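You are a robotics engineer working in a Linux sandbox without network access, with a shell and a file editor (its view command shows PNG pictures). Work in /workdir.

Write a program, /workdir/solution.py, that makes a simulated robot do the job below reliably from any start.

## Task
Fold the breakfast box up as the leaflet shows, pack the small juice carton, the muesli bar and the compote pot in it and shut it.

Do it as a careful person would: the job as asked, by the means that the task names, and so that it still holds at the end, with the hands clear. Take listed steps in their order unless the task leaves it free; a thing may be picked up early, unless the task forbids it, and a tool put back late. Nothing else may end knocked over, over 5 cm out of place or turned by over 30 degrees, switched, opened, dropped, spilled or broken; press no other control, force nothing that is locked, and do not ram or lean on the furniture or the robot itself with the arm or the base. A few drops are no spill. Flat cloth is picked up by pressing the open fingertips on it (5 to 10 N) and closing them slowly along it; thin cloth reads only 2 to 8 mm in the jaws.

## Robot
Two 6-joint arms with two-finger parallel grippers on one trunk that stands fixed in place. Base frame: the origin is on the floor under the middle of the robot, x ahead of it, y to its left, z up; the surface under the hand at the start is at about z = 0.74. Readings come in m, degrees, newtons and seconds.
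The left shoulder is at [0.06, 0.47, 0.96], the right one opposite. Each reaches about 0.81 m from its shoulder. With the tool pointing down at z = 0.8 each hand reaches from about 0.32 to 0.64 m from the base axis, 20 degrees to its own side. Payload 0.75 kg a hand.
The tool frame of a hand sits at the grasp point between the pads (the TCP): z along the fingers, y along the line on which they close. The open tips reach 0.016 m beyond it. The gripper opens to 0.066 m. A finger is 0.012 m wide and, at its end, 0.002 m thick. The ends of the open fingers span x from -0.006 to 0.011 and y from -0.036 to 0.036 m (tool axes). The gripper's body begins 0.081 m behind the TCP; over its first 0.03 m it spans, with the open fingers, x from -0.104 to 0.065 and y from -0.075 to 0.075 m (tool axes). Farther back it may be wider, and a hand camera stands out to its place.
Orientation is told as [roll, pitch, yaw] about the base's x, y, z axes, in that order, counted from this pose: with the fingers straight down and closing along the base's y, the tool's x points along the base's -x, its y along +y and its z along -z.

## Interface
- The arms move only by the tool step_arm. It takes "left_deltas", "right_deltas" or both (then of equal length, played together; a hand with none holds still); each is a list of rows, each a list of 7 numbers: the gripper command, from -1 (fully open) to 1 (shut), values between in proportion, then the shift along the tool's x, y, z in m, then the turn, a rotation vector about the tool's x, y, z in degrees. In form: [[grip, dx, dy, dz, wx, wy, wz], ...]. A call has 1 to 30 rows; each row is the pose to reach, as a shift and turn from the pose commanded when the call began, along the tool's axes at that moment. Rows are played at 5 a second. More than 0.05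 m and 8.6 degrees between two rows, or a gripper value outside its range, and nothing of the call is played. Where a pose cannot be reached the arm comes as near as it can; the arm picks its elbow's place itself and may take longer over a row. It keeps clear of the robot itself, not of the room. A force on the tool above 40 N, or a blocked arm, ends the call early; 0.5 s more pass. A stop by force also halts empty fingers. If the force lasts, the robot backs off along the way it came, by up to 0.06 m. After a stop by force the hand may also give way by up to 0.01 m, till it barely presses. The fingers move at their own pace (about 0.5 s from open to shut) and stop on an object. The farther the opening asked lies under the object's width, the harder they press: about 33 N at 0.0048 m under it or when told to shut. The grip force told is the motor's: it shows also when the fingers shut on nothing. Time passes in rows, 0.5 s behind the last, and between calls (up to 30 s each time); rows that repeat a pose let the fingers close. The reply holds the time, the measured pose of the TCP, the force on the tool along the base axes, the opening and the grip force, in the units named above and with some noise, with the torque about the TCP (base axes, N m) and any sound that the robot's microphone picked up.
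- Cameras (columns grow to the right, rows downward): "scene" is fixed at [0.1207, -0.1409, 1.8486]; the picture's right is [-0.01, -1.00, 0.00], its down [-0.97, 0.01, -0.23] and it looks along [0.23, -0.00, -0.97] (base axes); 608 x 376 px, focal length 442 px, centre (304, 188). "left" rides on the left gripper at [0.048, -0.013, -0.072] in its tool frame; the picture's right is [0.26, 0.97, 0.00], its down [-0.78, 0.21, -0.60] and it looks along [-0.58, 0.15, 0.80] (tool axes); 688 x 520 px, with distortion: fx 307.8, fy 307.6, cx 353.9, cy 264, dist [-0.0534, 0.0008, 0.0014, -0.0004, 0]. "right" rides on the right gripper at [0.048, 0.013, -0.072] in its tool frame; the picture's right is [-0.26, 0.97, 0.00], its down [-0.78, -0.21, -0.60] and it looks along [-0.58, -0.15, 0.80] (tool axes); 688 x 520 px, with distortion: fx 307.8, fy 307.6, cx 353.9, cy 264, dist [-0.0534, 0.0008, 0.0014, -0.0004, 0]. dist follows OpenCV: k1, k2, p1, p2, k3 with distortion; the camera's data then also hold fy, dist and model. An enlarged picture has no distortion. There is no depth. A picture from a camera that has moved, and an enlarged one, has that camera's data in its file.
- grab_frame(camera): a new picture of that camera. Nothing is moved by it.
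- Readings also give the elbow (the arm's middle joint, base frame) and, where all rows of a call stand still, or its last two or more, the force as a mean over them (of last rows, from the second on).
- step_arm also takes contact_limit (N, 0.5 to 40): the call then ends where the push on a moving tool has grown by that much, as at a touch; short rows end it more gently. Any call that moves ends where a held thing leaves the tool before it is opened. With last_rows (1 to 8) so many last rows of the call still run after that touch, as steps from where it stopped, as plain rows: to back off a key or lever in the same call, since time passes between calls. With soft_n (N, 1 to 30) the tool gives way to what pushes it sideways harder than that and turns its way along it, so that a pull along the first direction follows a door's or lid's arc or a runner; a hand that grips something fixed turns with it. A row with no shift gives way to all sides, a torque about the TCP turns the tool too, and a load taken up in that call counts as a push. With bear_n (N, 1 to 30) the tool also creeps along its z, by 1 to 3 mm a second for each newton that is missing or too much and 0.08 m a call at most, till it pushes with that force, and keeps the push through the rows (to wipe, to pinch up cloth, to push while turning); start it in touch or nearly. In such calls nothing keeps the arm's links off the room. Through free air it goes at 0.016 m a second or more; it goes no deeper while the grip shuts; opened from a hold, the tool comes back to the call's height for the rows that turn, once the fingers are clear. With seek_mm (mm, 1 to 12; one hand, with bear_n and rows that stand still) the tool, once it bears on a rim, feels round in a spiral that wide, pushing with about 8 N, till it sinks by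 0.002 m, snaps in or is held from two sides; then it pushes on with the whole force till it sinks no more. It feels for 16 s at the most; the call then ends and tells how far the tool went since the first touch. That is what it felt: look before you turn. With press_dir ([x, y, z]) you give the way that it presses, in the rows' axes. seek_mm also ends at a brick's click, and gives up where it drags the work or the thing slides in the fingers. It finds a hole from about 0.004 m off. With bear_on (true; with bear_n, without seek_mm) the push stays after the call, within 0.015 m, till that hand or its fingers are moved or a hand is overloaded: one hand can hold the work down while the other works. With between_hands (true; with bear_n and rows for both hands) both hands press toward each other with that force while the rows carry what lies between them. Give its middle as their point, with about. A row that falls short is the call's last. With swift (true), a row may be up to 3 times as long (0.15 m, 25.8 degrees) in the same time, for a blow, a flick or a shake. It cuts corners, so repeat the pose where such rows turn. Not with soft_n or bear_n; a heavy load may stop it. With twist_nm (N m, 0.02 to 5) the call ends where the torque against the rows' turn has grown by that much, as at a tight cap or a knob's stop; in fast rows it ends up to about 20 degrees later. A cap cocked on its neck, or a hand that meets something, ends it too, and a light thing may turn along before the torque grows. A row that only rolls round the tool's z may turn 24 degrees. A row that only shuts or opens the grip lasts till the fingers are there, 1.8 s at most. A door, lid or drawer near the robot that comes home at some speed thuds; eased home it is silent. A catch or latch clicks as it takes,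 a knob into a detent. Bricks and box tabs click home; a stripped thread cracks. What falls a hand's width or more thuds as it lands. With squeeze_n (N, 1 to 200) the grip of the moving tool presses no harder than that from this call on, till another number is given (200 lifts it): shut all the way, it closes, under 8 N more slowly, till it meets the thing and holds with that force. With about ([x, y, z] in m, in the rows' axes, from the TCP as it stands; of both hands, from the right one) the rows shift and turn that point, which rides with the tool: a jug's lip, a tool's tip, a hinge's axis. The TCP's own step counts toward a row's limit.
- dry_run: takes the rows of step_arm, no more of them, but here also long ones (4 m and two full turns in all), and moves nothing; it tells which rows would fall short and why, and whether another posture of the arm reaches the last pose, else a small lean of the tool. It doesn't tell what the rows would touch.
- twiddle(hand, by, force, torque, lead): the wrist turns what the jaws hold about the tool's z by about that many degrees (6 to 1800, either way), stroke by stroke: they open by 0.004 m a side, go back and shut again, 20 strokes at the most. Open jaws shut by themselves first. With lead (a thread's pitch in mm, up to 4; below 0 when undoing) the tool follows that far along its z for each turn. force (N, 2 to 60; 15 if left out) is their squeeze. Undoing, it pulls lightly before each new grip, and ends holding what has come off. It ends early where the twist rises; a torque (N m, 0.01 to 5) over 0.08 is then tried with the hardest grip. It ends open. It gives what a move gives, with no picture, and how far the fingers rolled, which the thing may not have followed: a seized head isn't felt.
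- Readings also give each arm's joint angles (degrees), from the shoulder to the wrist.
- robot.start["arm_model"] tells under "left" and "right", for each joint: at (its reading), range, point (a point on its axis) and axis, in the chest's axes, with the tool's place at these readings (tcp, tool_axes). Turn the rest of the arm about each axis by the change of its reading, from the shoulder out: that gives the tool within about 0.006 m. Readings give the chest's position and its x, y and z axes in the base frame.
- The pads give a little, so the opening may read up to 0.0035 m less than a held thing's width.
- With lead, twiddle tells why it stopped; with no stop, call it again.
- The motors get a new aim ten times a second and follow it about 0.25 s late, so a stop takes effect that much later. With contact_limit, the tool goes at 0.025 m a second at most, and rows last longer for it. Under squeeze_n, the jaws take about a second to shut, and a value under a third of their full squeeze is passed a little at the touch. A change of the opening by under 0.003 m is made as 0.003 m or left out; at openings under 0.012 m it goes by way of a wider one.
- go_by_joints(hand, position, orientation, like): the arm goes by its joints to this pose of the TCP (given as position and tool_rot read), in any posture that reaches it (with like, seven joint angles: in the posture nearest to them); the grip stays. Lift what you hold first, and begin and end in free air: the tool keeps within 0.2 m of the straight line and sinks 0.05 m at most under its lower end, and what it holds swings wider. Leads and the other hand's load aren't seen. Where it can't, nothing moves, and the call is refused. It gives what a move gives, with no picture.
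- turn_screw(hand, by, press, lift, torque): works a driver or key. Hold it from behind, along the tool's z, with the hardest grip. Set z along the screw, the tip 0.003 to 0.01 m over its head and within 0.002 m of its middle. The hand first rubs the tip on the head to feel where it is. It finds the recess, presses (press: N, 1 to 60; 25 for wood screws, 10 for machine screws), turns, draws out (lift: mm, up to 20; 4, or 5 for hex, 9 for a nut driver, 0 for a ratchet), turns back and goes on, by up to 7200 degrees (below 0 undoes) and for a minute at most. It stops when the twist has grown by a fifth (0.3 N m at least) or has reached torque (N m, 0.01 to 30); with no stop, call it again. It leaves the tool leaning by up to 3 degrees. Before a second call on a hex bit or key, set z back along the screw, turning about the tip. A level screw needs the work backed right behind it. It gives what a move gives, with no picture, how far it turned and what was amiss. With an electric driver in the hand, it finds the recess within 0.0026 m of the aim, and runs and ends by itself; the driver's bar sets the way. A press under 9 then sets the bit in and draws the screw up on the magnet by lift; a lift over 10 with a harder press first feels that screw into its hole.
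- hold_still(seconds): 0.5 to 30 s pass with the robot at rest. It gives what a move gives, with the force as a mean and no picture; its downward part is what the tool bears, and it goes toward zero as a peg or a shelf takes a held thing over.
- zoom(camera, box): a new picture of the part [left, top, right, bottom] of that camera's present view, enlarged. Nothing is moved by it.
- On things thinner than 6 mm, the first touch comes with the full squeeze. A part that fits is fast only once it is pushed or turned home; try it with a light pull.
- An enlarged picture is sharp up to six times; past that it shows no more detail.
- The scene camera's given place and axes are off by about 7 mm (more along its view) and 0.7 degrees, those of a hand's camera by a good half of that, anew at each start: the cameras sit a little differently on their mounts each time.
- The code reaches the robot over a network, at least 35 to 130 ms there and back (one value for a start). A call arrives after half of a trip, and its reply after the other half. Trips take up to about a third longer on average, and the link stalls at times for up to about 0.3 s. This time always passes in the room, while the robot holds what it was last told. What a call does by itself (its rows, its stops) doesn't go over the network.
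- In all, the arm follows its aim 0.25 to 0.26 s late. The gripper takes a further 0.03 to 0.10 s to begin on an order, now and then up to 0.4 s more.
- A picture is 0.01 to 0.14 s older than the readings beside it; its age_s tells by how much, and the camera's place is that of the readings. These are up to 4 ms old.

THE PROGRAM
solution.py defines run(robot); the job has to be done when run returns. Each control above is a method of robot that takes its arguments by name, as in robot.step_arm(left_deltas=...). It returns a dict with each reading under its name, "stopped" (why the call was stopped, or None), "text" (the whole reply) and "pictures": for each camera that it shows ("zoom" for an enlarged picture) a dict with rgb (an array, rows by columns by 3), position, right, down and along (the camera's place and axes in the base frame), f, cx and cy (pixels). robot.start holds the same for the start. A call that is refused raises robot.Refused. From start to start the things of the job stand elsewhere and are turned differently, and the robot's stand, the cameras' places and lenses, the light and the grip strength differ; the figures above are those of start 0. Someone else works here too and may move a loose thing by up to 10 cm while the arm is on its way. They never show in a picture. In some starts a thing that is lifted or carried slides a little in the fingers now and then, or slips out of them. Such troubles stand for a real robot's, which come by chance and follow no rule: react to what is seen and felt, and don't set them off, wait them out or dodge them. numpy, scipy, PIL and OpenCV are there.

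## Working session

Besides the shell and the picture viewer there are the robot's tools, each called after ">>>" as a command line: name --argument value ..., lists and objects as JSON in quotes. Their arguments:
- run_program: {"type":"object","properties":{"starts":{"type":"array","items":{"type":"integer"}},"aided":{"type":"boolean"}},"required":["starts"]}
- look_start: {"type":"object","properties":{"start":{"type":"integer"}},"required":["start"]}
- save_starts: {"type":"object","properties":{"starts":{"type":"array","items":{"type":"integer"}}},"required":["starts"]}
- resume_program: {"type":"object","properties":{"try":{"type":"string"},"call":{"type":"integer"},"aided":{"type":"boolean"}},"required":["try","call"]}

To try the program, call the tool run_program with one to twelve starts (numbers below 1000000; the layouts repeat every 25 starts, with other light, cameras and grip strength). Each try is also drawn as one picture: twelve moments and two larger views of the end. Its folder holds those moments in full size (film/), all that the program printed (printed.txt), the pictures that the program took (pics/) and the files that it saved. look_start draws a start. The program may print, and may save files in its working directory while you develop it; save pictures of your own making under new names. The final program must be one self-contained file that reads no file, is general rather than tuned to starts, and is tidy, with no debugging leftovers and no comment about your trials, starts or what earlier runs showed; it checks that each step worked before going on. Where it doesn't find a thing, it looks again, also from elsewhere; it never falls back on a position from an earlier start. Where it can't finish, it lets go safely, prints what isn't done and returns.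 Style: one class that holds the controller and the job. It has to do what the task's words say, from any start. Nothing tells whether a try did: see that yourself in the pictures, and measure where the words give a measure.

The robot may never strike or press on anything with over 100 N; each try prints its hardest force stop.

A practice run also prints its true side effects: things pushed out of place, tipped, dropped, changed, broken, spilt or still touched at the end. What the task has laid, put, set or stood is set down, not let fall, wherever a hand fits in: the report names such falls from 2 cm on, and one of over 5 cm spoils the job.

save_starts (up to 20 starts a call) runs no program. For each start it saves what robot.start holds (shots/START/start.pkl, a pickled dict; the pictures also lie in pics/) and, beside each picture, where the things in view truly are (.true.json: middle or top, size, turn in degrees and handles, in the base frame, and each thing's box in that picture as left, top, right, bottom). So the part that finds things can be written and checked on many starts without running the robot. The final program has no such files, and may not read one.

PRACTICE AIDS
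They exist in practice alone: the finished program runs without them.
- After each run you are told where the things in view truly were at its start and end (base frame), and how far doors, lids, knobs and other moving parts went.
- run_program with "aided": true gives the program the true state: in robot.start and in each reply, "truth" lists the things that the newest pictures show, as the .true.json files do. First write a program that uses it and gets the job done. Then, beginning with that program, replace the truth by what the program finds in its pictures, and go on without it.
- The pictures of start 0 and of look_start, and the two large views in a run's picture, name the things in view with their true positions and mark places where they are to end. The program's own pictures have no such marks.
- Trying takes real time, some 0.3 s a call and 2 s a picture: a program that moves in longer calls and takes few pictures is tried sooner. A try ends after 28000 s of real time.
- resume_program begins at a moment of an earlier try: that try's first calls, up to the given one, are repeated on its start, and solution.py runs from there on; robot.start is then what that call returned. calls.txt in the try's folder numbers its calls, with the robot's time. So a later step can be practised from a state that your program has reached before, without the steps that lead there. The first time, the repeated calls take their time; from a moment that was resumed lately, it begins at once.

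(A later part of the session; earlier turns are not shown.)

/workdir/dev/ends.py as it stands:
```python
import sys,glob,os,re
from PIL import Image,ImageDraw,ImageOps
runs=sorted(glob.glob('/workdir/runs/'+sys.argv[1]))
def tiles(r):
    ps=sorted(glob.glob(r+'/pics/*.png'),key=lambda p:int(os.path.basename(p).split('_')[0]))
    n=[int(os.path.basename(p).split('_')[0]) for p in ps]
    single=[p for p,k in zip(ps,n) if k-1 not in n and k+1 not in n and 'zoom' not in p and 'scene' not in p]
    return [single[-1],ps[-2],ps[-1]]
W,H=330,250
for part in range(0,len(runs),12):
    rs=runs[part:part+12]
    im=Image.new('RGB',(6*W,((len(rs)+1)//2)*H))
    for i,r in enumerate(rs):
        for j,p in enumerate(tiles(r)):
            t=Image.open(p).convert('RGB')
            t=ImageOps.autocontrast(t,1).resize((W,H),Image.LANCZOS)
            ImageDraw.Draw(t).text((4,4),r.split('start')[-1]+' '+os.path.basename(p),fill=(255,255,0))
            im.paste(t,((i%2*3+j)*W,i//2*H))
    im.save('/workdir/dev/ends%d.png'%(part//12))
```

>>> run_program --starts '[302,102,103,400,401,403,404,407,408,410,412,414]'

```text
start 302: the program ran to its end; ended at 1005 s after 627 calls; force stops 0; side effects: none; picture: runs/085_start302/film.png
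truly, at the start (base frame, m): breakfast box middle [0.319, 0.108, 0.741], turned -57.0 degrees; small juice carton middle [0.495, -0.398, 0.756], turned 71.0 degrees; breakfast box inside top [0.323, 0.11, 0.742], turned -57.0 degrees; muesli bar middle [0.489, 0.377, 0.75], turned -97.0 degrees; compote pot middle [0.537, -0.215, 0.757], turned 0.0 degrees; breakfast box right front ear middle [0.317, -0.047, 0.741], turned to -0.0 degrees (shut 90.0, open 0.0); breakfast box right inner wall middle [0.426, -0.057, 0.741], turned to -0.0 degrees (shut 90.0, open 0.0); breakfast box right wall top middle [0.41, -0.032, 0.741], turned to -0.0 degrees (shut 90.0, open 0.0); breakfast box right outer wall middle [0.393, -0.005, 0.741], turned to -0.0 degrees (shut 90.0, open 0.0); breakfast box back wall middle [0.393, 0.156, 0.741], turned to -0.0 degrees (shut 90.0, open 0.0); breakfast box left outer wall middle [0.246, 0.222, 0.741], turned to 0.0 degrees (shut 90.0, open 0.0); breakfast box left back ear middle [0.322, 0.263, 0.741], turned to 0.0 degrees (shut 90.0, open 0.0); breakfast box left wall top middle [0.229, 0.248, 0.741], turned to -0.0 degrees (shut 90.0, open 0.0); breakfast box front wall middle [0.246, 0.061, 0.741], turned to 0.0 degrees (shut 90.0, open 0.0); breakfast box left front ear middle [0.177, 0.17, 0.741], turned to -0.0 degrees (shut 90.0, open 0.0); breakfast box left inner wall middle [0.213, 0.274, 0.741], turned to 0.0 degrees (shut 90.0, open 0.0)
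truly, at the end (base frame, m): breakfast box right wall top middle [0.355, -0.12, 0.799], turned to 89.7 degrees (shut 90.0, open 0.0); breakfast box right outer wall middle [0.354, -0.123, 0.77], turned to 89.6 degrees (shut 90.0, open 0.0); breakfast box right inner wall middle [0.355, -0.118, 0.77], turned to 90.6 degrees (shut 90.0, open 0.0); breakfast box right lid wing middle [0.354, -0.115, 0.775], turned to 87.9 degrees (shut 90.0, open 0.0); breakfast box left wall top middle [0.366, 0.087, 0.799], turned to 89.3 degrees (shut 90.0, open 0.0); breakfast box left outer wall middle [0.366, 0.089, 0.77], turned to 89.6 degrees (shut 90.0, open 0.0)
truly, parts that move: breakfast box right front ear turns from 90 (shut) to 0 (open) degrees: -0 at the start, -28.9 to 155.1 on the way, 89.5 at the end; breakfast box right inner wall turns from 90 (shut) to 0 (open) degrees: -0 at the start, -0 to 106.9 on the way, 90.6 at the end; breakfast box right wall top turns from 90 (shut) to 0 (open) degrees: -0 at the start, -0 to 103.5 on the way, 89.7 at the end; breakfast box right outer wall turns from 90 (shut) to 0 (open) degrees: -0 at the start, -0 to 90.5 on the way, 89.6 at the end; breakfast box back wall turns from 90 (shut) to 0 (open) degrees: -0 at the start, -0 to 148.7 on the way, 91.2 at the end; breakfast box left outer wall turns from 90 (shut) to 0 (open) degrees: 0 at the start, 0 to 90.5 on the way, 89.6 at the end; breakfast box left back ear turns from 90 (shut) to 0 (open) degrees: 0 at the start, -18.5 to 158 on the way, 89.5 at the end; breakfast box left wall top turns from 90 (shut) to 0 (open) degrees: -0 at the start, -0 to 103.2 on the way, 89.3 at the end
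Trouble: stopped in row 3 (right hand): the held thing left the tool; the commanded pose is now the measured one
The box is folded, packed and shut.

start 102: the program ran to its end; ended at 1054 s after 629 calls; force stops 0; side effects: none; picture: runs/085_start102/film.png
truly, at the start (base frame, m): breakfast box middle [0.319, 0.108, 0.741], turned -57.0 degrees; breakfast box inside top [0.323, 0.11, 0.742], turned -57.0 degrees; muesli bar middle [0.489, 0.377, 0.75], turned -97.0 degrees; compote pot middle [0.537, -0.215, 0.757], turned 0.0 degrees; breakfast box back wall middle [0.393, 0.156, 0.741], turned to -0.0 degrees (shut 90.0, open 0.0); breakfast box front wall middle [0.246, 0.061, 0.741], turned to 0.0 degrees (shut 90.0, open 0.0); breakfast box left outer wall middle [0.246, 0.222, 0.741], turned to 0.0 degrees (shut 90.0, open 0.0); breakfast box right outer wall middle [0.393, -0.005, 0.741], turned to -0.0 degrees (shut 90.0, open 0.0); breakfast box left back ear middle [0.322, 0.263, 0.741], turned to 0.0 degrees (shut 90.0, open 0.0); breakfast box right back ear middle [0.462, 0.046, 0.741], turned to 0.0 degrees (shut 90.0, open 0.0); breakfast box lid middle [0.466, 0.202, 0.741], turned to -0.0 degrees (shut 90.0, open 0.0); breakfast box left front ear middle [0.177, 0.17, 0.741], turned to -0.0 degrees (shut 90.0, open 0.0); breakfast box left wall top middle [0.229, 0.248, 0.741], turned to -0.0 degrees (shut 90.0, open 0.0); breakfast box right front ear middle [0.317, -0.047, 0.741], turned to -0.0 degrees (shut 90.0, open 0.0); breakfast box right wall top middle [0.41, -0.032, 0.741], turned to -0.0 degrees (shut 90.0, open 0.0); breakfast box left inner wall middle [0.213, 0.274, 0.741], turned to 0.0 degrees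 (shut 90.0, open 0.0)
truly, at the end (base frame, m): breakfast box right wall top middle [0.36, -0.121, 0.799], turned to 95.4 degrees (shut 90.0, open 0.0); breakfast box right inner wall middle [0.36, -0.119, 0.77], turned to 84.3 degrees (shut 90.0, open 0.0); breakfast box left wall top middle [0.354, 0.086, 0.799], turned to 88.2 degrees (shut 90.0, open 0.0); breakfast box left outer wall middle [0.354, 0.089, 0.77], turned to 89.6 degrees (shut 90.0, open 0.0)
truly, parts that move: breakfast box back wall turns from 90 (shut) to 0 (open) degrees: -0 at the start, -0 to 148.7 on the way, 91.2 at the end; breakfast box front wall turns from 90 (shut) to 0 (open) degrees: 0 at the start, 0 to 147.1 on the way, 89.2 at the end; breakfast box left outer wall turns from 90 (shut) to 0 (open) degrees: 0 at the start, 0 to 90.9 on the way, 89.6 at the end; breakfast box right outer wall turns from 90 (shut) to 0 (open) degrees: -0 at the start, -0 to 90.9 on the way, 89.6 at the end; breakfast box left back ear turns from 90 (shut) to 0 (open) degrees: 0 at the start, -18.6 to 158.5 on the way, 89.5 at the end; breakfast box right back ear turns from 90 (shut) to 0 (open) degrees: 0 at the start, -28.3 to 166 on the way, 89.5 at the end; breakfast box lid turns from 90 (shut) to 0 (open) degrees: -0 at the start, -65 to 90.9 on the way, 90.9 at the end; breakfast box left front ear turns from 90 (shut) to 0 (open) degrees: -0 at the start, -15.6 to 159.3 on the way, 89.5 at the end
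Trouble: the box does not look as it should
The box is folded, packed and shut.

start 103: the program ran to its end; ended at 913 s after 536 calls; force stops 0; side effects: none; picture: runs/085_start103/film.png
truly, at the start (base frame, m): breakfast box middle [0.294, -0.183, 0.741], turned -82.0 degrees; small juice carton middle [0.502, -0.345, 0.758], turned 143.0 degrees; breakfast box inside top [0.298, -0.183, 0.742], turned -82.0 degrees; muesli bar middle [0.627, 0.169, 0.749], turned 22.0 degrees; compote pot middle [0.626, -0.331, 0.757], turned -154.0 degrees; breakfast box left wall top middle [0.27, -0.019, 0.741], turned to 0.0 degrees (shut 90.0, open 0.0); breakfast box left inner wall middle [0.266, 0.012, 0.741], turned to 0.0 degrees (shut 90.0, open 0.0); breakfast box left outer wall middle [0.275, -0.05, 0.741], turned to 0.0 degrees (shut 90.0, open 0.0); breakfast box left back ear middle [0.361, -0.043, 0.741], turned to -0.0 degrees (shut 90.0, open 0.0); breakfast box left front ear middle [0.191, -0.068, 0.741], turned to 0.0 degrees (shut 90.0, open 0.0); breakfast box left lid wing middle [0.451, -0.04, 0.741], turned to -0.0 degrees (shut 90.0, open 0.0); breakfast box back wall middle [0.381, -0.171, 0.741], turned to -0.0 degrees (shut 90.0, open 0.0); breakfast box front wall middle [0.208, -0.196, 0.741], turned to 0.0 degrees (shut 90.0, open 0.0); breakfast box right inner wall middle [0.323, -0.378, 0.741], turned to -0.0 degrees (shut 90.0, open 0.0); breakfast box right wall top middle [0.318, -0.348, 0.741], turned to -0.0 degrees (shut 90.0, open 0.0); breakfast box right back ear middle [0.398, -0.299, 0.741], turned to 0.0 degrees (shut 90.0, open 0.0)
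truly, at the end (base frame, m): breakfast box right wall top middle [0.34, -0.124, 0.799], turned to 95.4 degrees (shut 90.0, open 0.0); breakfast box right outer wall middle [0.34, -0.126, 0.77], turned to 89.6 degrees (shut 90.0, open 0.0); breakfast box right inner wall middle [0.34, -0.121, 0.77], turned to 84.3 degrees (shut 90.0, open 0.0); breakfast box left wall top middle [0.353, 0.083, 0.799], turned to 87.6 degrees (shut 90.0, open 0.0); breakfast box left outer wall middle [0.353, 0.086, 0.77], turned to 89.6 degrees (shut 90.0, open 0.0)
truly, parts that move: breakfast box left wall top turns from 90 (shut) to 0 (open) degrees: 0 at the start, 0 to 103.4 on the way, 87.6 at the end; breakfast box left inner wall turns from 90 (shut) to 0 (open) degrees: 0 at the start, 0 to 106.2 on the way, 92.2 at the end; breakfast box left outer wall turns from 90 (shut) to 0 (open) degrees: 0 at the start, 0 to 90.9 on the way, 89.6 at the end; breakfast box left back ear turns from 90 (shut) to 0 (open) degrees: -0 at the start, -18.2 to 164.1 on the way, 89.5 at the end; breakfast box left front ear turns from 90 (shut) to 0 (open) degrees: 0 at the start, -15.9 to 157.5 on the way, 89.5 at the end; breakfast box left lid wing turns from 90 (shut) to 0 (open) degrees: -0 at the start, -0.4 to 172 on the way, 94.1 at the end; breakfast box back wall turns from 90 (shut) to 0 (open) degrees: -0 at the start, -0 to 149.1 on the way, 91.2 at the end; breakfast box front wall turns from 90 (shut) to 0 (open) degrees: 0 at the start, 0 to 147.5 on the way, 89.2 at the end
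The box is folded, packed and shut.

start 400: the program ran to its end; ended at 982 s after 599 calls; force stops 0; side effects: none; picture: runs/085_start400/film.png
truly, at the start (base frame, m): breakfast box middle [0.292, -0.204, 0.741], turned -116.0 degrees; small juice carton middle [0.383, -0.514, 0.756], turned -114.0 degrees; breakfast box inside top [0.295, -0.206, 0.742], turned -116.0 degrees; muesli bar middle [0.317, 0.365, 0.749], turned -145.0 degrees; compote pot middle [0.611, -0.245, 0.757], turned 164.0 degrees; breakfast box left front ear middle [0.272, -0.05, 0.741], turned to -0.0 degrees (shut 90.0, open 0.0); breakfast box left inner wall middle [0.379, -0.027, 0.741], turned to 0.0 degrees (shut 90.0, open 0.0); breakfast box left wall top middle [0.365, -0.055, 0.741], turned to 0.0 degrees (shut 90.0, open 0.0); breakfast box left outer wall middle [0.351, -0.083, 0.741], turned to 0.0 degrees (shut 90.0, open 0.0); breakfast box right lid wing middle [0.397, -0.389, 0.741], turned to 0.0 degrees (shut 90.0, open 0.0); breakfast box front wall middle [0.214, -0.165, 0.741], turned to 0.0 degrees (shut 90.0, open 0.0); breakfast box left back ear middle [0.426, -0.126, 0.741], turned to 0.0 degrees (shut 90.0, open 0.0); breakfast box right back ear middle [0.312, -0.358, 0.741], turned to 0.0 degrees (shut 90.0, open 0.0); breakfast box lid middle [0.448, -0.281, 0.741], turned to -0.0 degrees (shut 90.0, open 0.0); breakfast box back wall middle [0.37, -0.243, 0.741], turned to -0.0 degrees (shut 90.0, open 0.0); breakfast box tuck flap middle [0.522, -0.318, 0.741], turned to -0.0 degrees (shut 90.0, open 0.0)
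truly, at the end (base frame, m): breakfast box right wall top middle [0.354, -0.126, 0.799], turned to 90.1 degrees (shut 90.0, open 0.0); breakfast box right outer wall middle [0.354, -0.128, 0.77], turned to 89.6 degrees (shut 90.0, open 0.0); breakfast box right inner wall middle [0.354, -0.124, 0.77], turned to 90.1 degrees (shut 90.0, open 0.0); breakfast box right lid wing middle [0.353, -0.119, 0.775], turned to 92.9 degrees (shut 90.0, open 0.0); breakfast box left wall top middle [0.353, 0.082, 0.799], turned to 90.2 degrees (shut 90.0, open 0.0); breakfast box left outer wall middle [0.353, 0.084, 0.77], turned to 89.6 degrees (shut 90.0, open 0.0)
truly, parts that move: breakfast box left front ear turns from 90 (shut) to 0 (open) degrees: -0 at the start, -17 to 156 on the way, 89.5 at the end; breakfast box left inner wall turns from 90 (shut) to 0 (open) degrees: 0 at the start, 0 to 104.1 on the way, 89.5 at the end; breakfast box left wall top turns from 90 (shut) to 0 (open) degrees: 0 at the start, 0 to 103.4 on the way, 90.2 at the end; breakfast box left outer wall turns from 90 (shut) to 0 (open) degrees: 0 at the start, 0 to 90.5 on the way, 89.6 at the end; breakfast box right lid wing turns from 90 (shut) to 0 (open) degrees: 0 at the start, 0 to 172 on the way, 92.9 at the end; breakfast box front wall turns from 90 (shut) to 0 (open) degrees: 0 at the start, 0 to 148.4 on the way, 89.2 at the end; breakfast box left back ear turns from 90 (shut) to 0 (open) degrees: 0 at the start, -17.5 to 160.5 on the way, 89.5 at the end; breakfast box right back ear turns from 90 (shut) to 0 (open) degrees: 0 at the start, -29.4 to 163.5 on the way, 89.5 at the end
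The box is folded, packed and shut.

start 401: the program ran to its end; ended at 983 s after 615 calls; force stops 0; side effects: none; picture: runs/085_start401/film.png
truly, at the start (base frame, m): breakfast box middle [0.264, -0.081, 0.741], turned -113.0 degrees; small juice carton middle [0.453, -0.298, 0.758], turned 171.0 degrees; breakfast box inside top [0.268, -0.082, 0.742], turned -113.0 degrees; muesli bar middle [0.465, 0.386, 0.749], turned 133.0 degrees; compote pot middle [0.597, -0.319, 0.757], turned 18.0 degrees; breakfast box left outer wall middle [0.316, 0.044, 0.741], turned to -0.0 degrees (shut 90.0, open 0.0); breakfast box left wall top middle [0.328, 0.073, 0.741], turned to -0.0 degrees (shut 90.0, open 0.0); breakfast box left front ear middle [0.235, 0.072, 0.741], turned to -0.0 degrees (shut 90.0, open 0.0); breakfast box right lid wing middle [0.38, -0.258, 0.741], turned to -0.0 degrees (shut 90.0, open 0.0); breakfast box left inner wall middle [0.34, 0.101, 0.741], turned to -0.0 degrees (shut 90.0, open 0.0); breakfast box right back ear middle [0.293, -0.233, 0.741], turned to 0.0 degrees (shut 90.0, open 0.0); breakfast box left back ear middle [0.393, 0.006, 0.741], turned to 0.0 degrees (shut 90.0, open 0.0); breakfast box front wall middle [0.184, -0.047, 0.741], turned to 0.0 degrees (shut 90.0, open 0.0); breakfast box lid middle [0.425, -0.148, 0.741], turned to -0.0 degrees (shut 90.0, open 0.0); breakfast box back wall middle [0.345, -0.114, 0.741], turned to -0.0 degrees (shut 90.0, open 0.0); breakfast box right wall top middle [0.2, -0.234, 0.741], turned to 0.0 degrees (shut 90.0, open 0.0)
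truly, at the end (base frame, m): breakfast box right wall top middle [0.349, -0.122, 0.799], turned to 94.8 degrees (shut 90.0, open 0.0); breakfast box right outer wall middle [0.349, -0.124, 0.77], turned to 89.6 degrees (shut 90.0, open 0.0); breakfast box right inner wall middle [0.349, -0.119, 0.77], turned to 84.5 degrees (shut 90.0, open 0.0); breakfast box right lid wing middle [0.348, -0.115, 0.775], turned to 90.7 degrees (shut 90.0, open 0.0); breakfast box left wall top middle [0.352, 0.086, 0.799], turned to 89.4 degrees (shut 90.0, open 0.0); breakfast box left front ear middle [0.319, 0.086, 0.769], turned to 89.5 degrees (shut 90.0, open 0.0); breakfast box left outer wall middle [0.352, 0.088, 0.77], turned to 89.6 degrees (shut 90.0, open 0.0)
truly, parts that move: breakfast box left outer wall turns from 90 (shut) to 0 (open) degrees: -0 at the start, -0 to 90.8 on the way, 89.6 at the end; breakfast box left wall top turns from 90 (shut) to 0 (open) degrees: -0 at the start, -0 to 103 on the way, 89.4 at the end; breakfast box left front ear turns from 90 (shut) to 0 (open) degrees: -0 at the start, -18.1 to 159.6 on the way, 89.5 at the end; breakfast box right lid wing turns from 90 (shut) to 0 (open) degrees: -0 at the start, -0 to 172 on the way, 90.7 at the end; breakfast box left inner wall turns from 90 (shut) to 0 (open) degrees: -0 at the start, -0 to 108.3 on the way, 90.4 at the end; breakfast box right back ear turns from 90 (shut) to 0 (open) degrees: 0 at the start, -29.7 to 166 on the way, 89.5 at the end; breakfast box left back ear turns from 90 (shut) to 0 (open) degrees: 0 at the start, -18.2 to 158.6 on the way, 89.5 at the end; breakfast box front wall turns from 90 (shut) to 0 (open) degrees: 0 at the start, 0 to 149.2 on the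 way, 89.2 at the end
Trouble: the juice is not where it was seen
The box is folded, packed and shut.

start 403: the program ran to its end; ended at 920 s after 558 calls; force stops 0; side effects: none; picture: runs/085_start403/film.png
truly, at the start (base frame, m): breakfast box middle [0.294, -0.183, 0.741], turned -82.0 degrees; small juice carton middle [0.502, -0.345, 0.758], turned 143.0 degrees; breakfast box inside top [0.298, -0.183, 0.742], turned -82.0 degrees; muesli bar middle [0.627, 0.169, 0.749], turned 22.0 degrees; compote pot middle [0.626, -0.331, 0.757], turned -154.0 degrees; breakfast box left wall top middle [0.27, -0.019, 0.741], turned to 0.0 degrees (shut 90.0, open 0.0); breakfast box left inner wall middle [0.266, 0.012, 0.741], turned to 0.0 degrees (shut 90.0, open 0.0); breakfast box left outer wall middle [0.275, -0.05, 0.741], turned to 0.0 degrees (shut 90.0, open 0.0); breakfast box left back ear middle [0.361, -0.043, 0.741], turned to -0.0 degrees (shut 90.0, open 0.0); breakfast box right inner wall middle [0.323, -0.378, 0.741], turned to -0.0 degrees (shut 90.0, open 0.0); breakfast box right wall top middle [0.319, -0.348, 0.741], turned to -0.0 degrees (shut 90.0, open 0.0); breakfast box left front ear middle [0.191, -0.068, 0.741], turned to 0.0 degrees (shut 90.0, open 0.0); breakfast box right outer wall middle [0.314, -0.317, 0.741], turned to 0.0 degrees (shut 90.0, open 0.0); breakfast box right back ear middle [0.398, -0.299, 0.741], turned to 0.0 degrees (shut 90.0, open 0.0); breakfast box left lid wing middle [0.451, -0.04, 0.741], turned to -0.0 degrees (shut 90.0, open 0.0); breakfast box right front ear middle [0.228, -0.324, 0.741], turned to -0.0 degrees (shut 90.0, open 0.0)
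truly, at the end (base frame, m): breakfast box right wall top middle [0.353, -0.126, 0.799], turned to 95.4 degrees (shut 90.0, open 0.0); breakfast box right front ear middle [0.32, -0.126, 0.769], turned to 89.5 degrees (shut 90.0, open 0.0); breakfast box right outer wall middle [0.353, -0.128, 0.77], turned to 89.6 degrees (shut 90.0, open 0.0); breakfast box right inner wall middle [0.353, -0.123, 0.77], turned to 83.9 degrees (shut 90.0, open 0.0); breakfast box right lid wing middle [0.352, -0.119, 0.775], turned to 91.4 degrees (shut 90.0, open 0.0); breakfast box left wall top middle [0.353, 0.082, 0.799], turned to 88.7 degrees (shut 90.0, open 0.0); breakfast box left outer wall middle [0.353, 0.084, 0.77], turned to 89.6 degrees (shut 90.0, open 0.0)
truly, parts that move: breakfast box left wall top turns from 90 (shut) to 0 (open) degrees: 0 at the start, 0 to 103.3 on the way, 88.7 at the end; breakfast box left inner wall turns from 90 (shut) to 0 (open) degrees: 0 at the start, 0 to 106.5 on the way, 91 at the end; breakfast box left outer wall turns from 90 (shut) to 0 (open) degrees: 0 at the start, 0 to 90.8 on the way, 89.6 at the end; breakfast box left back ear turns from 90 (shut) to 0 (open) degrees: -0 at the start, -17.5 to 161.9 on the way, 89.5 at the end; breakfast box right inner wall turns from 90 (shut) to 0 (open) degrees: -0 at the start, -0 to 101.2 on the way, 83.9 at the end; breakfast box right wall top turns from 90 (shut) to 0 (open) degrees: -0 at the start, -0 to 103.3 on the way, 95.4 at the end; breakfast box left front ear turns from 90 (shut) to 0 (open) degrees: 0 at the start, -16 to 160.9 on the way, 89.5 at the end; breakfast box right outer wall turns from 90 (shut) to 0 (open) degrees: 0 at the start, 0 to 90.6 on the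 way, 89.6 at the end
The box is folded, packed and shut.

start 404: the program ran to its end; ended at 929 s after 560 calls; force stops 0; side effects: none; picture: runs/085_start404/film.png
truly, at the start (base frame, m): breakfast box middle [0.335, 0.022, 0.741], turned -89.0 degrees; small juice carton middle [0.486, -0.244, 0.756], turned 17.0 degrees; breakfast box inside top [0.339, 0.023, 0.742], turned -89.0 degrees; muesli bar middle [0.469, 0.465, 0.749], turned 146.0 degrees; compote pot middle [0.57, -0.087, 0.759], turned -17.0 degrees; breakfast box right outer wall middle [0.337, -0.112, 0.741], turned to 0.0 degrees (shut 90.0, open 0.0); breakfast box right wall top middle [0.337, -0.144, 0.741], turned to -0.0 degrees (shut 90.0, open 0.0); breakfast box right inner wall middle [0.338, -0.175, 0.741], turned to -0.0 degrees (shut 90.0, open 0.0); breakfast box right front ear middle [0.251, -0.108, 0.741], turned to 0.0 degrees (shut 90.0, open 0.0); breakfast box right back ear middle [0.423, -0.105, 0.741], turned to 0.0 degrees (shut 90.0, open 0.0); breakfast box front wall middle [0.248, 0.021, 0.741], turned to -0.0 degrees (shut 90.0, open 0.0); breakfast box back wall middle [0.422, 0.024, 0.741], turned to 0.0 degrees (shut 90.0, open 0.0); breakfast box right lid wing middle [0.512, -0.094, 0.741], turned to -0.0 degrees (shut 90.0, open 0.0); breakfast box left outer wall middle [0.333, 0.157, 0.741], turned to -0.0 degrees (shut 90.0, open 0.0); breakfast box left wall top middle [0.332, 0.189, 0.741], turned to -0.0 degrees (shut 90.0, open 0.0); breakfast box left inner wall middle [0.332, 0.22, 0.741], turned to -0.0 degrees (shut 90.0, open 0.0)
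truly, at the end (base frame, m): breakfast box right wall top middle [0.349, -0.126, 0.799], turned to 88.8 degrees (shut 90.0, open 0.0); breakfast box right outer wall middle [0.349, -0.129, 0.77], turned to 89.6 degrees (shut 90.0, open 0.0); breakfast box right inner wall middle [0.349, -0.124, 0.77], turned to 91.0 degrees (shut 90.0, open 0.0); breakfast box right lid wing middle [0.348, -0.12, 0.775], turned to 90.3 degrees (shut 90.0, open 0.0); breakfast box left wall top middle [0.354, 0.081, 0.799], turned to 88.2 degrees (shut 90.0, open 0.0)
truly, parts that move: breakfast box right outer wall turns from 90 (shut) to 0 (open) degrees: 0 at the start, 0 to 90.4 on the way, 89.6 at the end; breakfast box right wall top turns from 90 (shut) to 0 (open) degrees: -0 at the start, -0 to 102.7 on the way, 88.8 at the end; breakfast box right inner wall turns from 90 (shut) to 0 (open) degrees: -0 at the start, -0 to 103.3 on the way, 91 at the end; breakfast box right front ear turns from 90 (shut) to 0 (open) degrees: 0 at the start, -30.9 to 166.8 on the way, 89.5 at the end; breakfast box right back ear turns from 90 (shut) to 0 (open) degrees: 0 at the start, -29.2 to 165 on the way, 89.5 at the end; breakfast box front wall turns from 90 (shut) to 0 (open) degrees: -0 at the start, -0 to 148.2 on the way, 89.1 at the end; breakfast box back wall turns from 90 (shut) to 0 (open) degrees: 0 at the start, 0 to 148.5 on the way, 91.3 at the end; breakfast box right lid wing turns from 90 (shut) to 0 (open) degrees: -0 at the start, -0 to 172 on the way, 90.3 at the end
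The box is folded, packed and shut.

start 407: the program ran to its end; ended at 1022 s after 603 calls; force stops 0; side effects: none; picture: runs/085_start407/film.png
truly, at the start (base frame, m): breakfast box middle [0.323, -0.032, 0.741], turned -117.0 degrees; small juice carton middle [0.563, -0.274, 0.756], turned 167.0 degrees; breakfast box inside top [0.327, -0.034, 0.742], turned -117.0 degrees; muesli bar middle [0.463, 0.267, 0.749], turned -42.0 degrees; compote pot middle [0.67, -0.429, 0.757], turned -180.0 degrees; breakfast box right back ear middle [0.34, -0.186, 0.741], turned to 0.0 degrees (shut 90.0, open 0.0); breakfast box right lid wing middle [0.424, -0.219, 0.741], turned to 0.0 degrees (shut 90.0, open 0.0); breakfast box left outer wall middle [0.385, 0.088, 0.741], turned to 0.0 degrees (shut 90.0, open 0.0); breakfast box left wall top middle [0.4, 0.116, 0.741], turned to 0.0 degrees (shut 90.0, open 0.0); breakfast box left front ear middle [0.306, 0.123, 0.741], turned to -0.0 degrees (shut 90.0, open 0.0); breakfast box right outer wall middle [0.261, -0.151, 0.741], turned to 0.0 degrees (shut 90.0, open 0.0); breakfast box right wall top middle [0.246, -0.179, 0.741], turned to 0.0 degrees (shut 90.0, open 0.0); breakfast box left back ear middle [0.459, 0.043, 0.741], turned to 0.0 degrees (shut 90.0, open 0.0); breakfast box front wall middle [0.246, 0.009, 0.741], turned to 0.0 degrees (shut 90.0, open 0.0); breakfast box right inner wall middle [0.232, -0.207, 0.741], turned to 0.0 degrees (shut 90.0, open 0.0); breakfast box back wall middle [0.401, -0.072, 0.741], turned to -0.0 degrees (shut 90.0, open 0.0)
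truly, at the end (base frame, m): breakfast box right wall top middle [0.346, -0.128, 0.799], turned to 94.1 degrees (shut 90.0, open 0.0); breakfast box right outer wall middle [0.346, -0.13, 0.77], turned to 89.6 degrees (shut 90.0, open 0.0); breakfast box right inner wall middle [0.346, -0.125, 0.77], turned to 86.2 degrees (shut 90.0, open 0.0); breakfast box left wall top middle [0.352, 0.08, 0.799], turned to 88.9 degrees (shut 90.0, open 0.0); breakfast box left outer wall middle [0.352, 0.082, 0.77], turned to 89.6 degrees (shut 90.0, open 0.0)
truly, parts that move: breakfast box right back ear turns from 90 (shut) to 0 (open) degrees: 0 at the start, -29.3 to 165.3 on the way, 89.5 at the end; breakfast box right lid wing turns from 90 (shut) to 0 (open) degrees: 0 at the start, 0 to 172 on the way, 90 at the end; breakfast box left outer wall turns from 90 (shut) to 0 (open) degrees: 0 at the start, 0 to 90.7 on the way, 89.6 at the end; breakfast box left wall top turns from 90 (shut) to 0 (open) degrees: 0 at the start, 0 to 103.2 on the way, 88.9 at the end; breakfast box left front ear turns from 90 (shut) to 0 (open) degrees: -0 at the start, -17.5 to 159.6 on the way, 89.5 at the end; breakfast box right outer wall turns from 90 (shut) to 0 (open) degrees: 0 at the start, 0 to 90.5 on the way, 89.6 at the end; breakfast box right wall top turns from 90 (shut) to 0 (open) degrees: 0 at the start, 0 to 103 on the way, 94.1 at the end; breakfast box left back ear turns from 90 (shut) to 0 (open) degrees: 0 at the start, -17.8 to 161 on the way, 89.5 at the end
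Trouble: the box does not look as it should
The box is folded, packed and shut.

start 408: the program ran to its end; ended at 1120 s after 674 calls; force stops 0; side effects: none; picture: runs/085_start408/film.png
truly, at the start (base frame, m): breakfast box middle [0.269, -0.105, 0.741], turned -74.0 degrees; small juice carton middle [0.612, -0.299, 0.756], turned 104.0 degrees; breakfast box inside top [0.272, -0.104, 0.742], turned -74.0 degrees; muesli bar middle [0.388, 0.269, 0.749], turned -109.0 degrees; compote pot middle [0.403, -0.304, 0.758], turned -133.0 degrees; breakfast box left back ear middle [0.316, 0.042, 0.741], turned to 0.0 degrees (shut 90.0, open 0.0); breakfast box left lid wing middle [0.406, 0.057, 0.741], turned to 0.0 degrees (shut 90.0, open 0.0); breakfast box right inner wall middle [0.322, -0.295, 0.741], turned to -0.0 degrees (shut 90.0, open 0.0); breakfast box right wall top middle [0.314, -0.266, 0.741], turned to -0.0 degrees (shut 90.0, open 0.0); breakfast box right back ear middle [0.386, -0.207, 0.741], turned to 0.0 degrees (shut 90.0, open 0.0); breakfast box right outer wall middle [0.305, -0.235, 0.741], turned to -0.0 degrees (shut 90.0, open 0.0); breakfast box left outer wall middle [0.232, 0.025, 0.741], turned to 0.0 degrees (shut 90.0, open 0.0); breakfast box back wall middle [0.353, -0.082, 0.741], turned to 0.0 degrees (shut 90.0, open 0.0); breakfast box left wall top middle [0.224, 0.055, 0.741], turned to -0.0 degrees (shut 90.0, open 0.0); breakfast box lid middle [0.436, -0.058, 0.741], turned to 0.0 degrees (shut 90.0, open 0.0); breakfast box left inner wall middle [0.215, 0.084, 0.741], turned to -0.0 degrees (shut 90.0, open 0.0)
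truly, at the end (base frame, m): breakfast box right wall top middle [0.35, -0.117, 0.799], turned to 95.4 degrees (shut 90.0, open 0.0); breakfast box right outer wall middle [0.35, -0.119, 0.77], turned to 89.6 degrees (shut 90.0, open 0.0); breakfast box right inner wall middle [0.35, -0.115, 0.77], turned to 84.3 degrees (shut 90.0, open 0.0); breakfast box left wall top middle [0.356, 0.09, 0.799], turned to 88.0 degrees (shut 90.0, open 0.0); breakfast box left front ear middle [0.322, 0.091, 0.769], turned to 89.5 degrees (shut 90.0, open 0.0); breakfast box left outer wall middle [0.356, 0.092, 0.77], turned to 89.6 degrees (shut 90.0, open 0.0)
truly, parts that move: breakfast box left back ear turns from 90 (shut) to 0 (open) degrees: 0 at the start, -19 to 162.5 on the way, 89.5 at the end; breakfast box left lid wing turns from 90 (shut) to 0 (open) degrees: 0 at the start, -9.9 to 172 on the way, 95.3 at the end; breakfast box right inner wall turns from 90 (shut) to 0 (open) degrees: -0 at the start, -0 to 103.4 on the way, 84.3 at the end; breakfast box right wall top turns from 90 (shut) to 0 (open) degrees: -0 at the start, -0 to 103 on the way, 95.4 at the end; breakfast box right back ear turns from 90 (shut) to 0 (open) degrees: 0 at the start, -29.6 to 166.3 on the way, 89.5 at the end; breakfast box right outer wall turns from 90 (shut) to 0 (open) degrees: -0 at the start, -0 to 90.9 on the way, 89.6 at the end; breakfast box left outer wall turns from 90 (shut) to 0 (open) degrees: 0 at the start, 0 to 90.9 on the way, 89.6 at the end; breakfast box back wall turns from 90 (shut) to 0 (open) degrees: 0 at the start, 0 to 149 on the way, 91.3 at the end
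Trouble: the juice is not where it was seen
The box is folded, packed and shut.

start 410: the program ran to its end; ended at 950 s after 589 calls; force stops 0; side effects: none; picture: runs/085_start410/film.png
truly, at the start (base frame, m): breakfast box middle [0.277, 0.073, 0.741], turned -76.0 degrees; small juice carton middle [0.581, -0.081, 0.756], turned -20.0 degrees; breakfast box inside top [0.281, 0.074, 0.742], turned -76.0 degrees; muesli bar middle [0.334, 0.385, 0.749], turned -160.0 degrees; compote pot middle [0.58, -0.272, 0.757], turned -10.0 degrees; breakfast box left back ear middle [0.329, 0.219, 0.741], turned to 0.0 degrees (shut 90.0, open 0.0); breakfast box left lid wing middle [0.418, 0.231, 0.741], turned to 0.0 degrees (shut 90.0, open 0.0); breakfast box left outer wall middle [0.244, 0.204, 0.741], turned to 0.0 degrees (shut 90.0, open 0.0); breakfast box left wall top middle [0.236, 0.234, 0.741], turned to 0.0 degrees (shut 90.0, open 0.0); breakfast box back wall middle [0.362, 0.094, 0.741], turned to -0.0 degrees (shut 90.0, open 0.0); breakfast box left inner wall middle [0.229, 0.264, 0.741], turned to 0.0 degrees (shut 90.0, open 0.0); breakfast box lid middle [0.445, 0.115, 0.741], turned to -0.0 degrees (shut 90.0, open 0.0); breakfast box tuck flap middle [0.526, 0.136, 0.741], turned to -0.0 degrees (shut 90.0, open 0.0); breakfast box front wall middle [0.192, 0.052, 0.741], turned to 0.0 degrees (shut 90.0, open 0.0); breakfast box right lid wing middle [0.476, 0.0, 0.741], turned to 0.0 degrees (shut 90.0, open 0.0); breakfast box right back ear middle [0.391, -0.031, 0.741], turned to 0.0 degrees (shut 90.0, open 0.0)
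truly, at the end (base frame, m): breakfast box right wall top middle [0.344, -0.125, 0.799], turned to 94.2 degrees (shut 90.0, open 0.0); breakfast box right inner wall middle [0.344, -0.122, 0.77], turned to 86.1 degrees (shut 90.0, open 0.0); breakfast box left wall top middle [0.35, 0.083, 0.799], turned to 88.7 degrees (shut 90.0, open 0.0); breakfast box left outer wall middle [0.35, 0.085, 0.77], turned to 89.6 degrees (shut 90.0, open 0.0)
truly, parts that move: breakfast box left back ear turns from 90 (shut) to 0 (open) degrees: 0 at the start, -18.5 to 160.5 on the way, 89.5 at the end; breakfast box left lid wing turns from 90 (shut) to 0 (open) degrees: 0 at the start, -0.1 to 172 on the way, 91.1 at the end; breakfast box left outer wall turns from 90 (shut) to 0 (open) degrees: 0 at the start, 0 to 90.8 on the way, 89.6 at the end; breakfast box left wall top turns from 90 (shut) to 0 (open) degrees: 0 at the start, 0 to 101.8 on the way, 88.7 at the end; breakfast box back wall turns from 90 (shut) to 0 (open) degrees: -0 at the start, -0 to 149.3 on the way, 91.2 at the end; breakfast box left inner wall turns from 90 (shut) to 0 (open) degrees: 0 at the start, 0 to 103.9 on the way, 91.1 at the end; breakfast box lid turns from 90 (shut) to 0 (open) degrees: -0 at the start, -64.7 to 90.9 on the way, 90.9 at the end; breakfast box tuck flap turns from 90 (shut) to 0 (open) degrees: -0 at the start, -0 to 126.5 on the way, 88.7 at the end
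The box is folded, packed and shut.

start 412: the program ran to its end; ended at 1071 s after 661 calls; force stops 0; side effects: none; picture: runs/085_start412/film.png
truly, at the start (base frame, m): breakfast box middle [0.276, -0.142, 0.741], turned -125.0 degrees; small juice carton middle [0.281, -0.406, 0.756], turned 172.0 degrees; breakfast box inside top [0.279, -0.145, 0.742], turned -125.0 degrees; muesli bar middle [0.434, 0.272, 0.749], turned -119.0 degrees; compote pot middle [0.42, -0.362, 0.759], turned 168.0 degrees; breakfast box left front ear middle [0.281, 0.013, 0.741], turned to -0.0 degrees (shut 90.0, open 0.0); breakfast box left outer wall middle [0.354, -0.032, 0.741], turned to -0.0 degrees (shut 90.0, open 0.0); breakfast box left wall top middle [0.372, -0.007, 0.741], turned to -0.0 degrees (shut 90.0, open 0.0); breakfast box left inner wall middle [0.39, 0.018, 0.741], turned to -0.0 degrees (shut 90.0, open 0.0); breakfast box front wall middle [0.205, -0.092, 0.741], turned to 0.0 degrees (shut 90.0, open 0.0); breakfast box left back ear middle [0.421, -0.087, 0.741], turned to 0.0 degrees (shut 90.0, open 0.0); breakfast box right lid wing middle [0.35, -0.342, 0.741], turned to 0.0 degrees (shut 90.0, open 0.0); breakfast box back wall middle [0.347, -0.193, 0.741], turned to 0.0 degrees (shut 90.0, open 0.0); breakfast box right back ear middle [0.271, -0.298, 0.741], turned to 0.0 degrees (shut 90.0, open 0.0); breakfast box tuck flap middle [0.485, -0.292, 0.741], turned to -0.0 degrees (shut 90.0, open 0.0); breakfast box left lid wing middle [0.488, -0.147, 0.741], turned to 0.0 degrees (shut 90.0, open 0.0)
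truly, at the end (base frame, m): breakfast box right wall top middle [0.352, -0.123, 0.799], turned to 91.0 degrees (shut 90.0, open 0.0); breakfast box right outer wall middle [0.352, -0.125, 0.77], turned to 89.6 degrees (shut 90.0, open 0.0); breakfast box right inner wall middle [0.352, -0.121, 0.77], turned to 89.0 degrees (shut 90.0, open 0.0); breakfast box left wall top middle [0.351, 0.084, 0.799], turned to 88.9 degrees (shut 90.0, open 0.0); breakfast box left front ear middle [0.318, 0.084, 0.769], turned to 89.5 degrees (shut 90.0, open 0.0)
truly, parts that move: breakfast box left front ear turns from 90 (shut) to 0 (open) degrees: -0 at the start, -17.8 to 161.6 on the way, 89.5 at the end; breakfast box left outer wall turns from 90 (shut) to 0 (open) degrees: -0 at the start, -0 to 90.6 on the way, 89.6 at the end; breakfast box left wall top turns from 90 (shut) to 0 (open) degrees: -0 at the start, -0 to 103.4 on the way, 88.9 at the end; breakfast box left inner wall turns from 90 (shut) to 0 (open) degrees: -0 at the start, -0 to 107.5 on the way, 90.7 at the end; breakfast box front wall turns from 90 (shut) to 0 (open) degrees: 0 at the start, 0 to 149.2 on the way, 89.1 at the end; breakfast box left back ear turns from 90 (shut) to 0 (open) degrees: 0 at the start, -15.9 to 162.3 on the way, 89.5 at the end; breakfast box right lid wing turns from 90 (shut) to 0 (open) degrees: 0 at the start, 0 to 172 on the way, 90.5 at the end; breakfast box back wall turns from 90 (shut) to 0 (open) degrees: 0 at the start, 0 to 147.6 on the way, 91.3 at the end
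Trouble: the juice is not where it was seen
The box is folded, packed and shut.

start 414: the program ran to its end; ended at 968 s after 593 calls; force stops 0; side effects: none; picture: runs/085_start414/film.png
truly, at the start (base frame, m): breakfast box middle [0.292, 0.058, 0.741], turned -88.0 degrees; small juice carton middle [0.486, -0.257, 0.756], turned 114.0 degrees; breakfast box inside top [0.296, 0.058, 0.742], turned -88.0 degrees; muesli bar middle [0.459, 0.269, 0.749], turned 77.0 degrees; compote pot middle [0.666, -0.156, 0.757], turned 39.0 degrees; breakfast box right inner wall middle [0.299, -0.139, 0.741], turned to 0.0 degrees (shut 90.0, open 0.0); breakfast box right wall top middle [0.298, -0.108, 0.741], turned to 0.0 degrees (shut 90.0, open 0.0); breakfast box right outer wall middle [0.297, -0.077, 0.741], turned to 0.0 degrees (shut 90.0, open 0.0); breakfast box right back ear middle [0.383, -0.069, 0.741], turned to 0.0 degrees (shut 90.0, open 0.0); breakfast box left outer wall middle [0.288, 0.193, 0.741], turned to 0.0 degrees (shut 90.0, open 0.0); breakfast box left back ear middle [0.374, 0.19, 0.741], turned to 0.0 degrees (shut 90.0, open 0.0); breakfast box back wall middle [0.38, 0.061, 0.741], turned to -0.0 degrees (shut 90.0, open 0.0); breakfast box right front ear middle [0.211, -0.074, 0.741], turned to -0.0 degrees (shut 90.0, open 0.0); breakfast box left wall top middle [0.287, 0.224, 0.741], turned to 0.0 degrees (shut 90.0, open 0.0); breakfast box left inner wall middle [0.286, 0.255, 0.741], turned to 0.0 degrees (shut 90.0, open 0.0); breakfast box left front ear middle [0.202, 0.184, 0.741], turned to -0.0 degrees (shut 90.0, open 0.0)
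truly, at the end (base frame, m): breakfast box right wall top middle [0.338, -0.125, 0.799], turned to 95.4 degrees (shut 90.0, open 0.0); breakfast box right inner wall middle [0.338, -0.122, 0.77], turned to 84.0 degrees (shut 90.0, open 0.0); breakfast box left wall top middle [0.35, 0.083, 0.799], turned to 88.2 degrees (shut 90.0, open 0.0)
truly, parts that move: breakfast box right inner wall turns from 90 (shut) to 0 (open) degrees: 0 at the start, 0 to 102.6 on the way, 84 at the end; breakfast box right wall top turns from 90 (shut) to 0 (open) degrees: 0 at the start, 0 to 103.5 on the way, 95.4 at the end; breakfast box right outer wall turns from 90 (shut) to 0 (open) degrees: 0 at the start, 0 to 90.7 on the way, 89.6 at the end; breakfast box right back ear turns from 90 (shut) to 0 (open) degrees: 0 at the start, -29.1 to 165.6 on the way, 89.5 at the end; breakfast box left outer wall turns from 90 (shut) to 0 (open) degrees: 0 at the start, 0 to 90.7 on the way, 89.6 at the end; breakfast box left back ear turns from 90 (shut) to 0 (open) degrees: 0 at the start, -15.7 to 157.9 on the way, 89.5 at the end; breakfast box back wall turns from 90 (shut) to 0 (open) degrees: -0 at the start, -0 to 147.9 on the way, 91 at the end; breakfast box right front ear turns from 90 (shut) to 0 (open) degrees: -0 at the start, -29.4 to 159.9 on the way, 89.5 at the end
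The box is folded, packed and shut.
```

```bash
cd /workdir; python dev/ends.py '085*'
```

```text
(no output)
```

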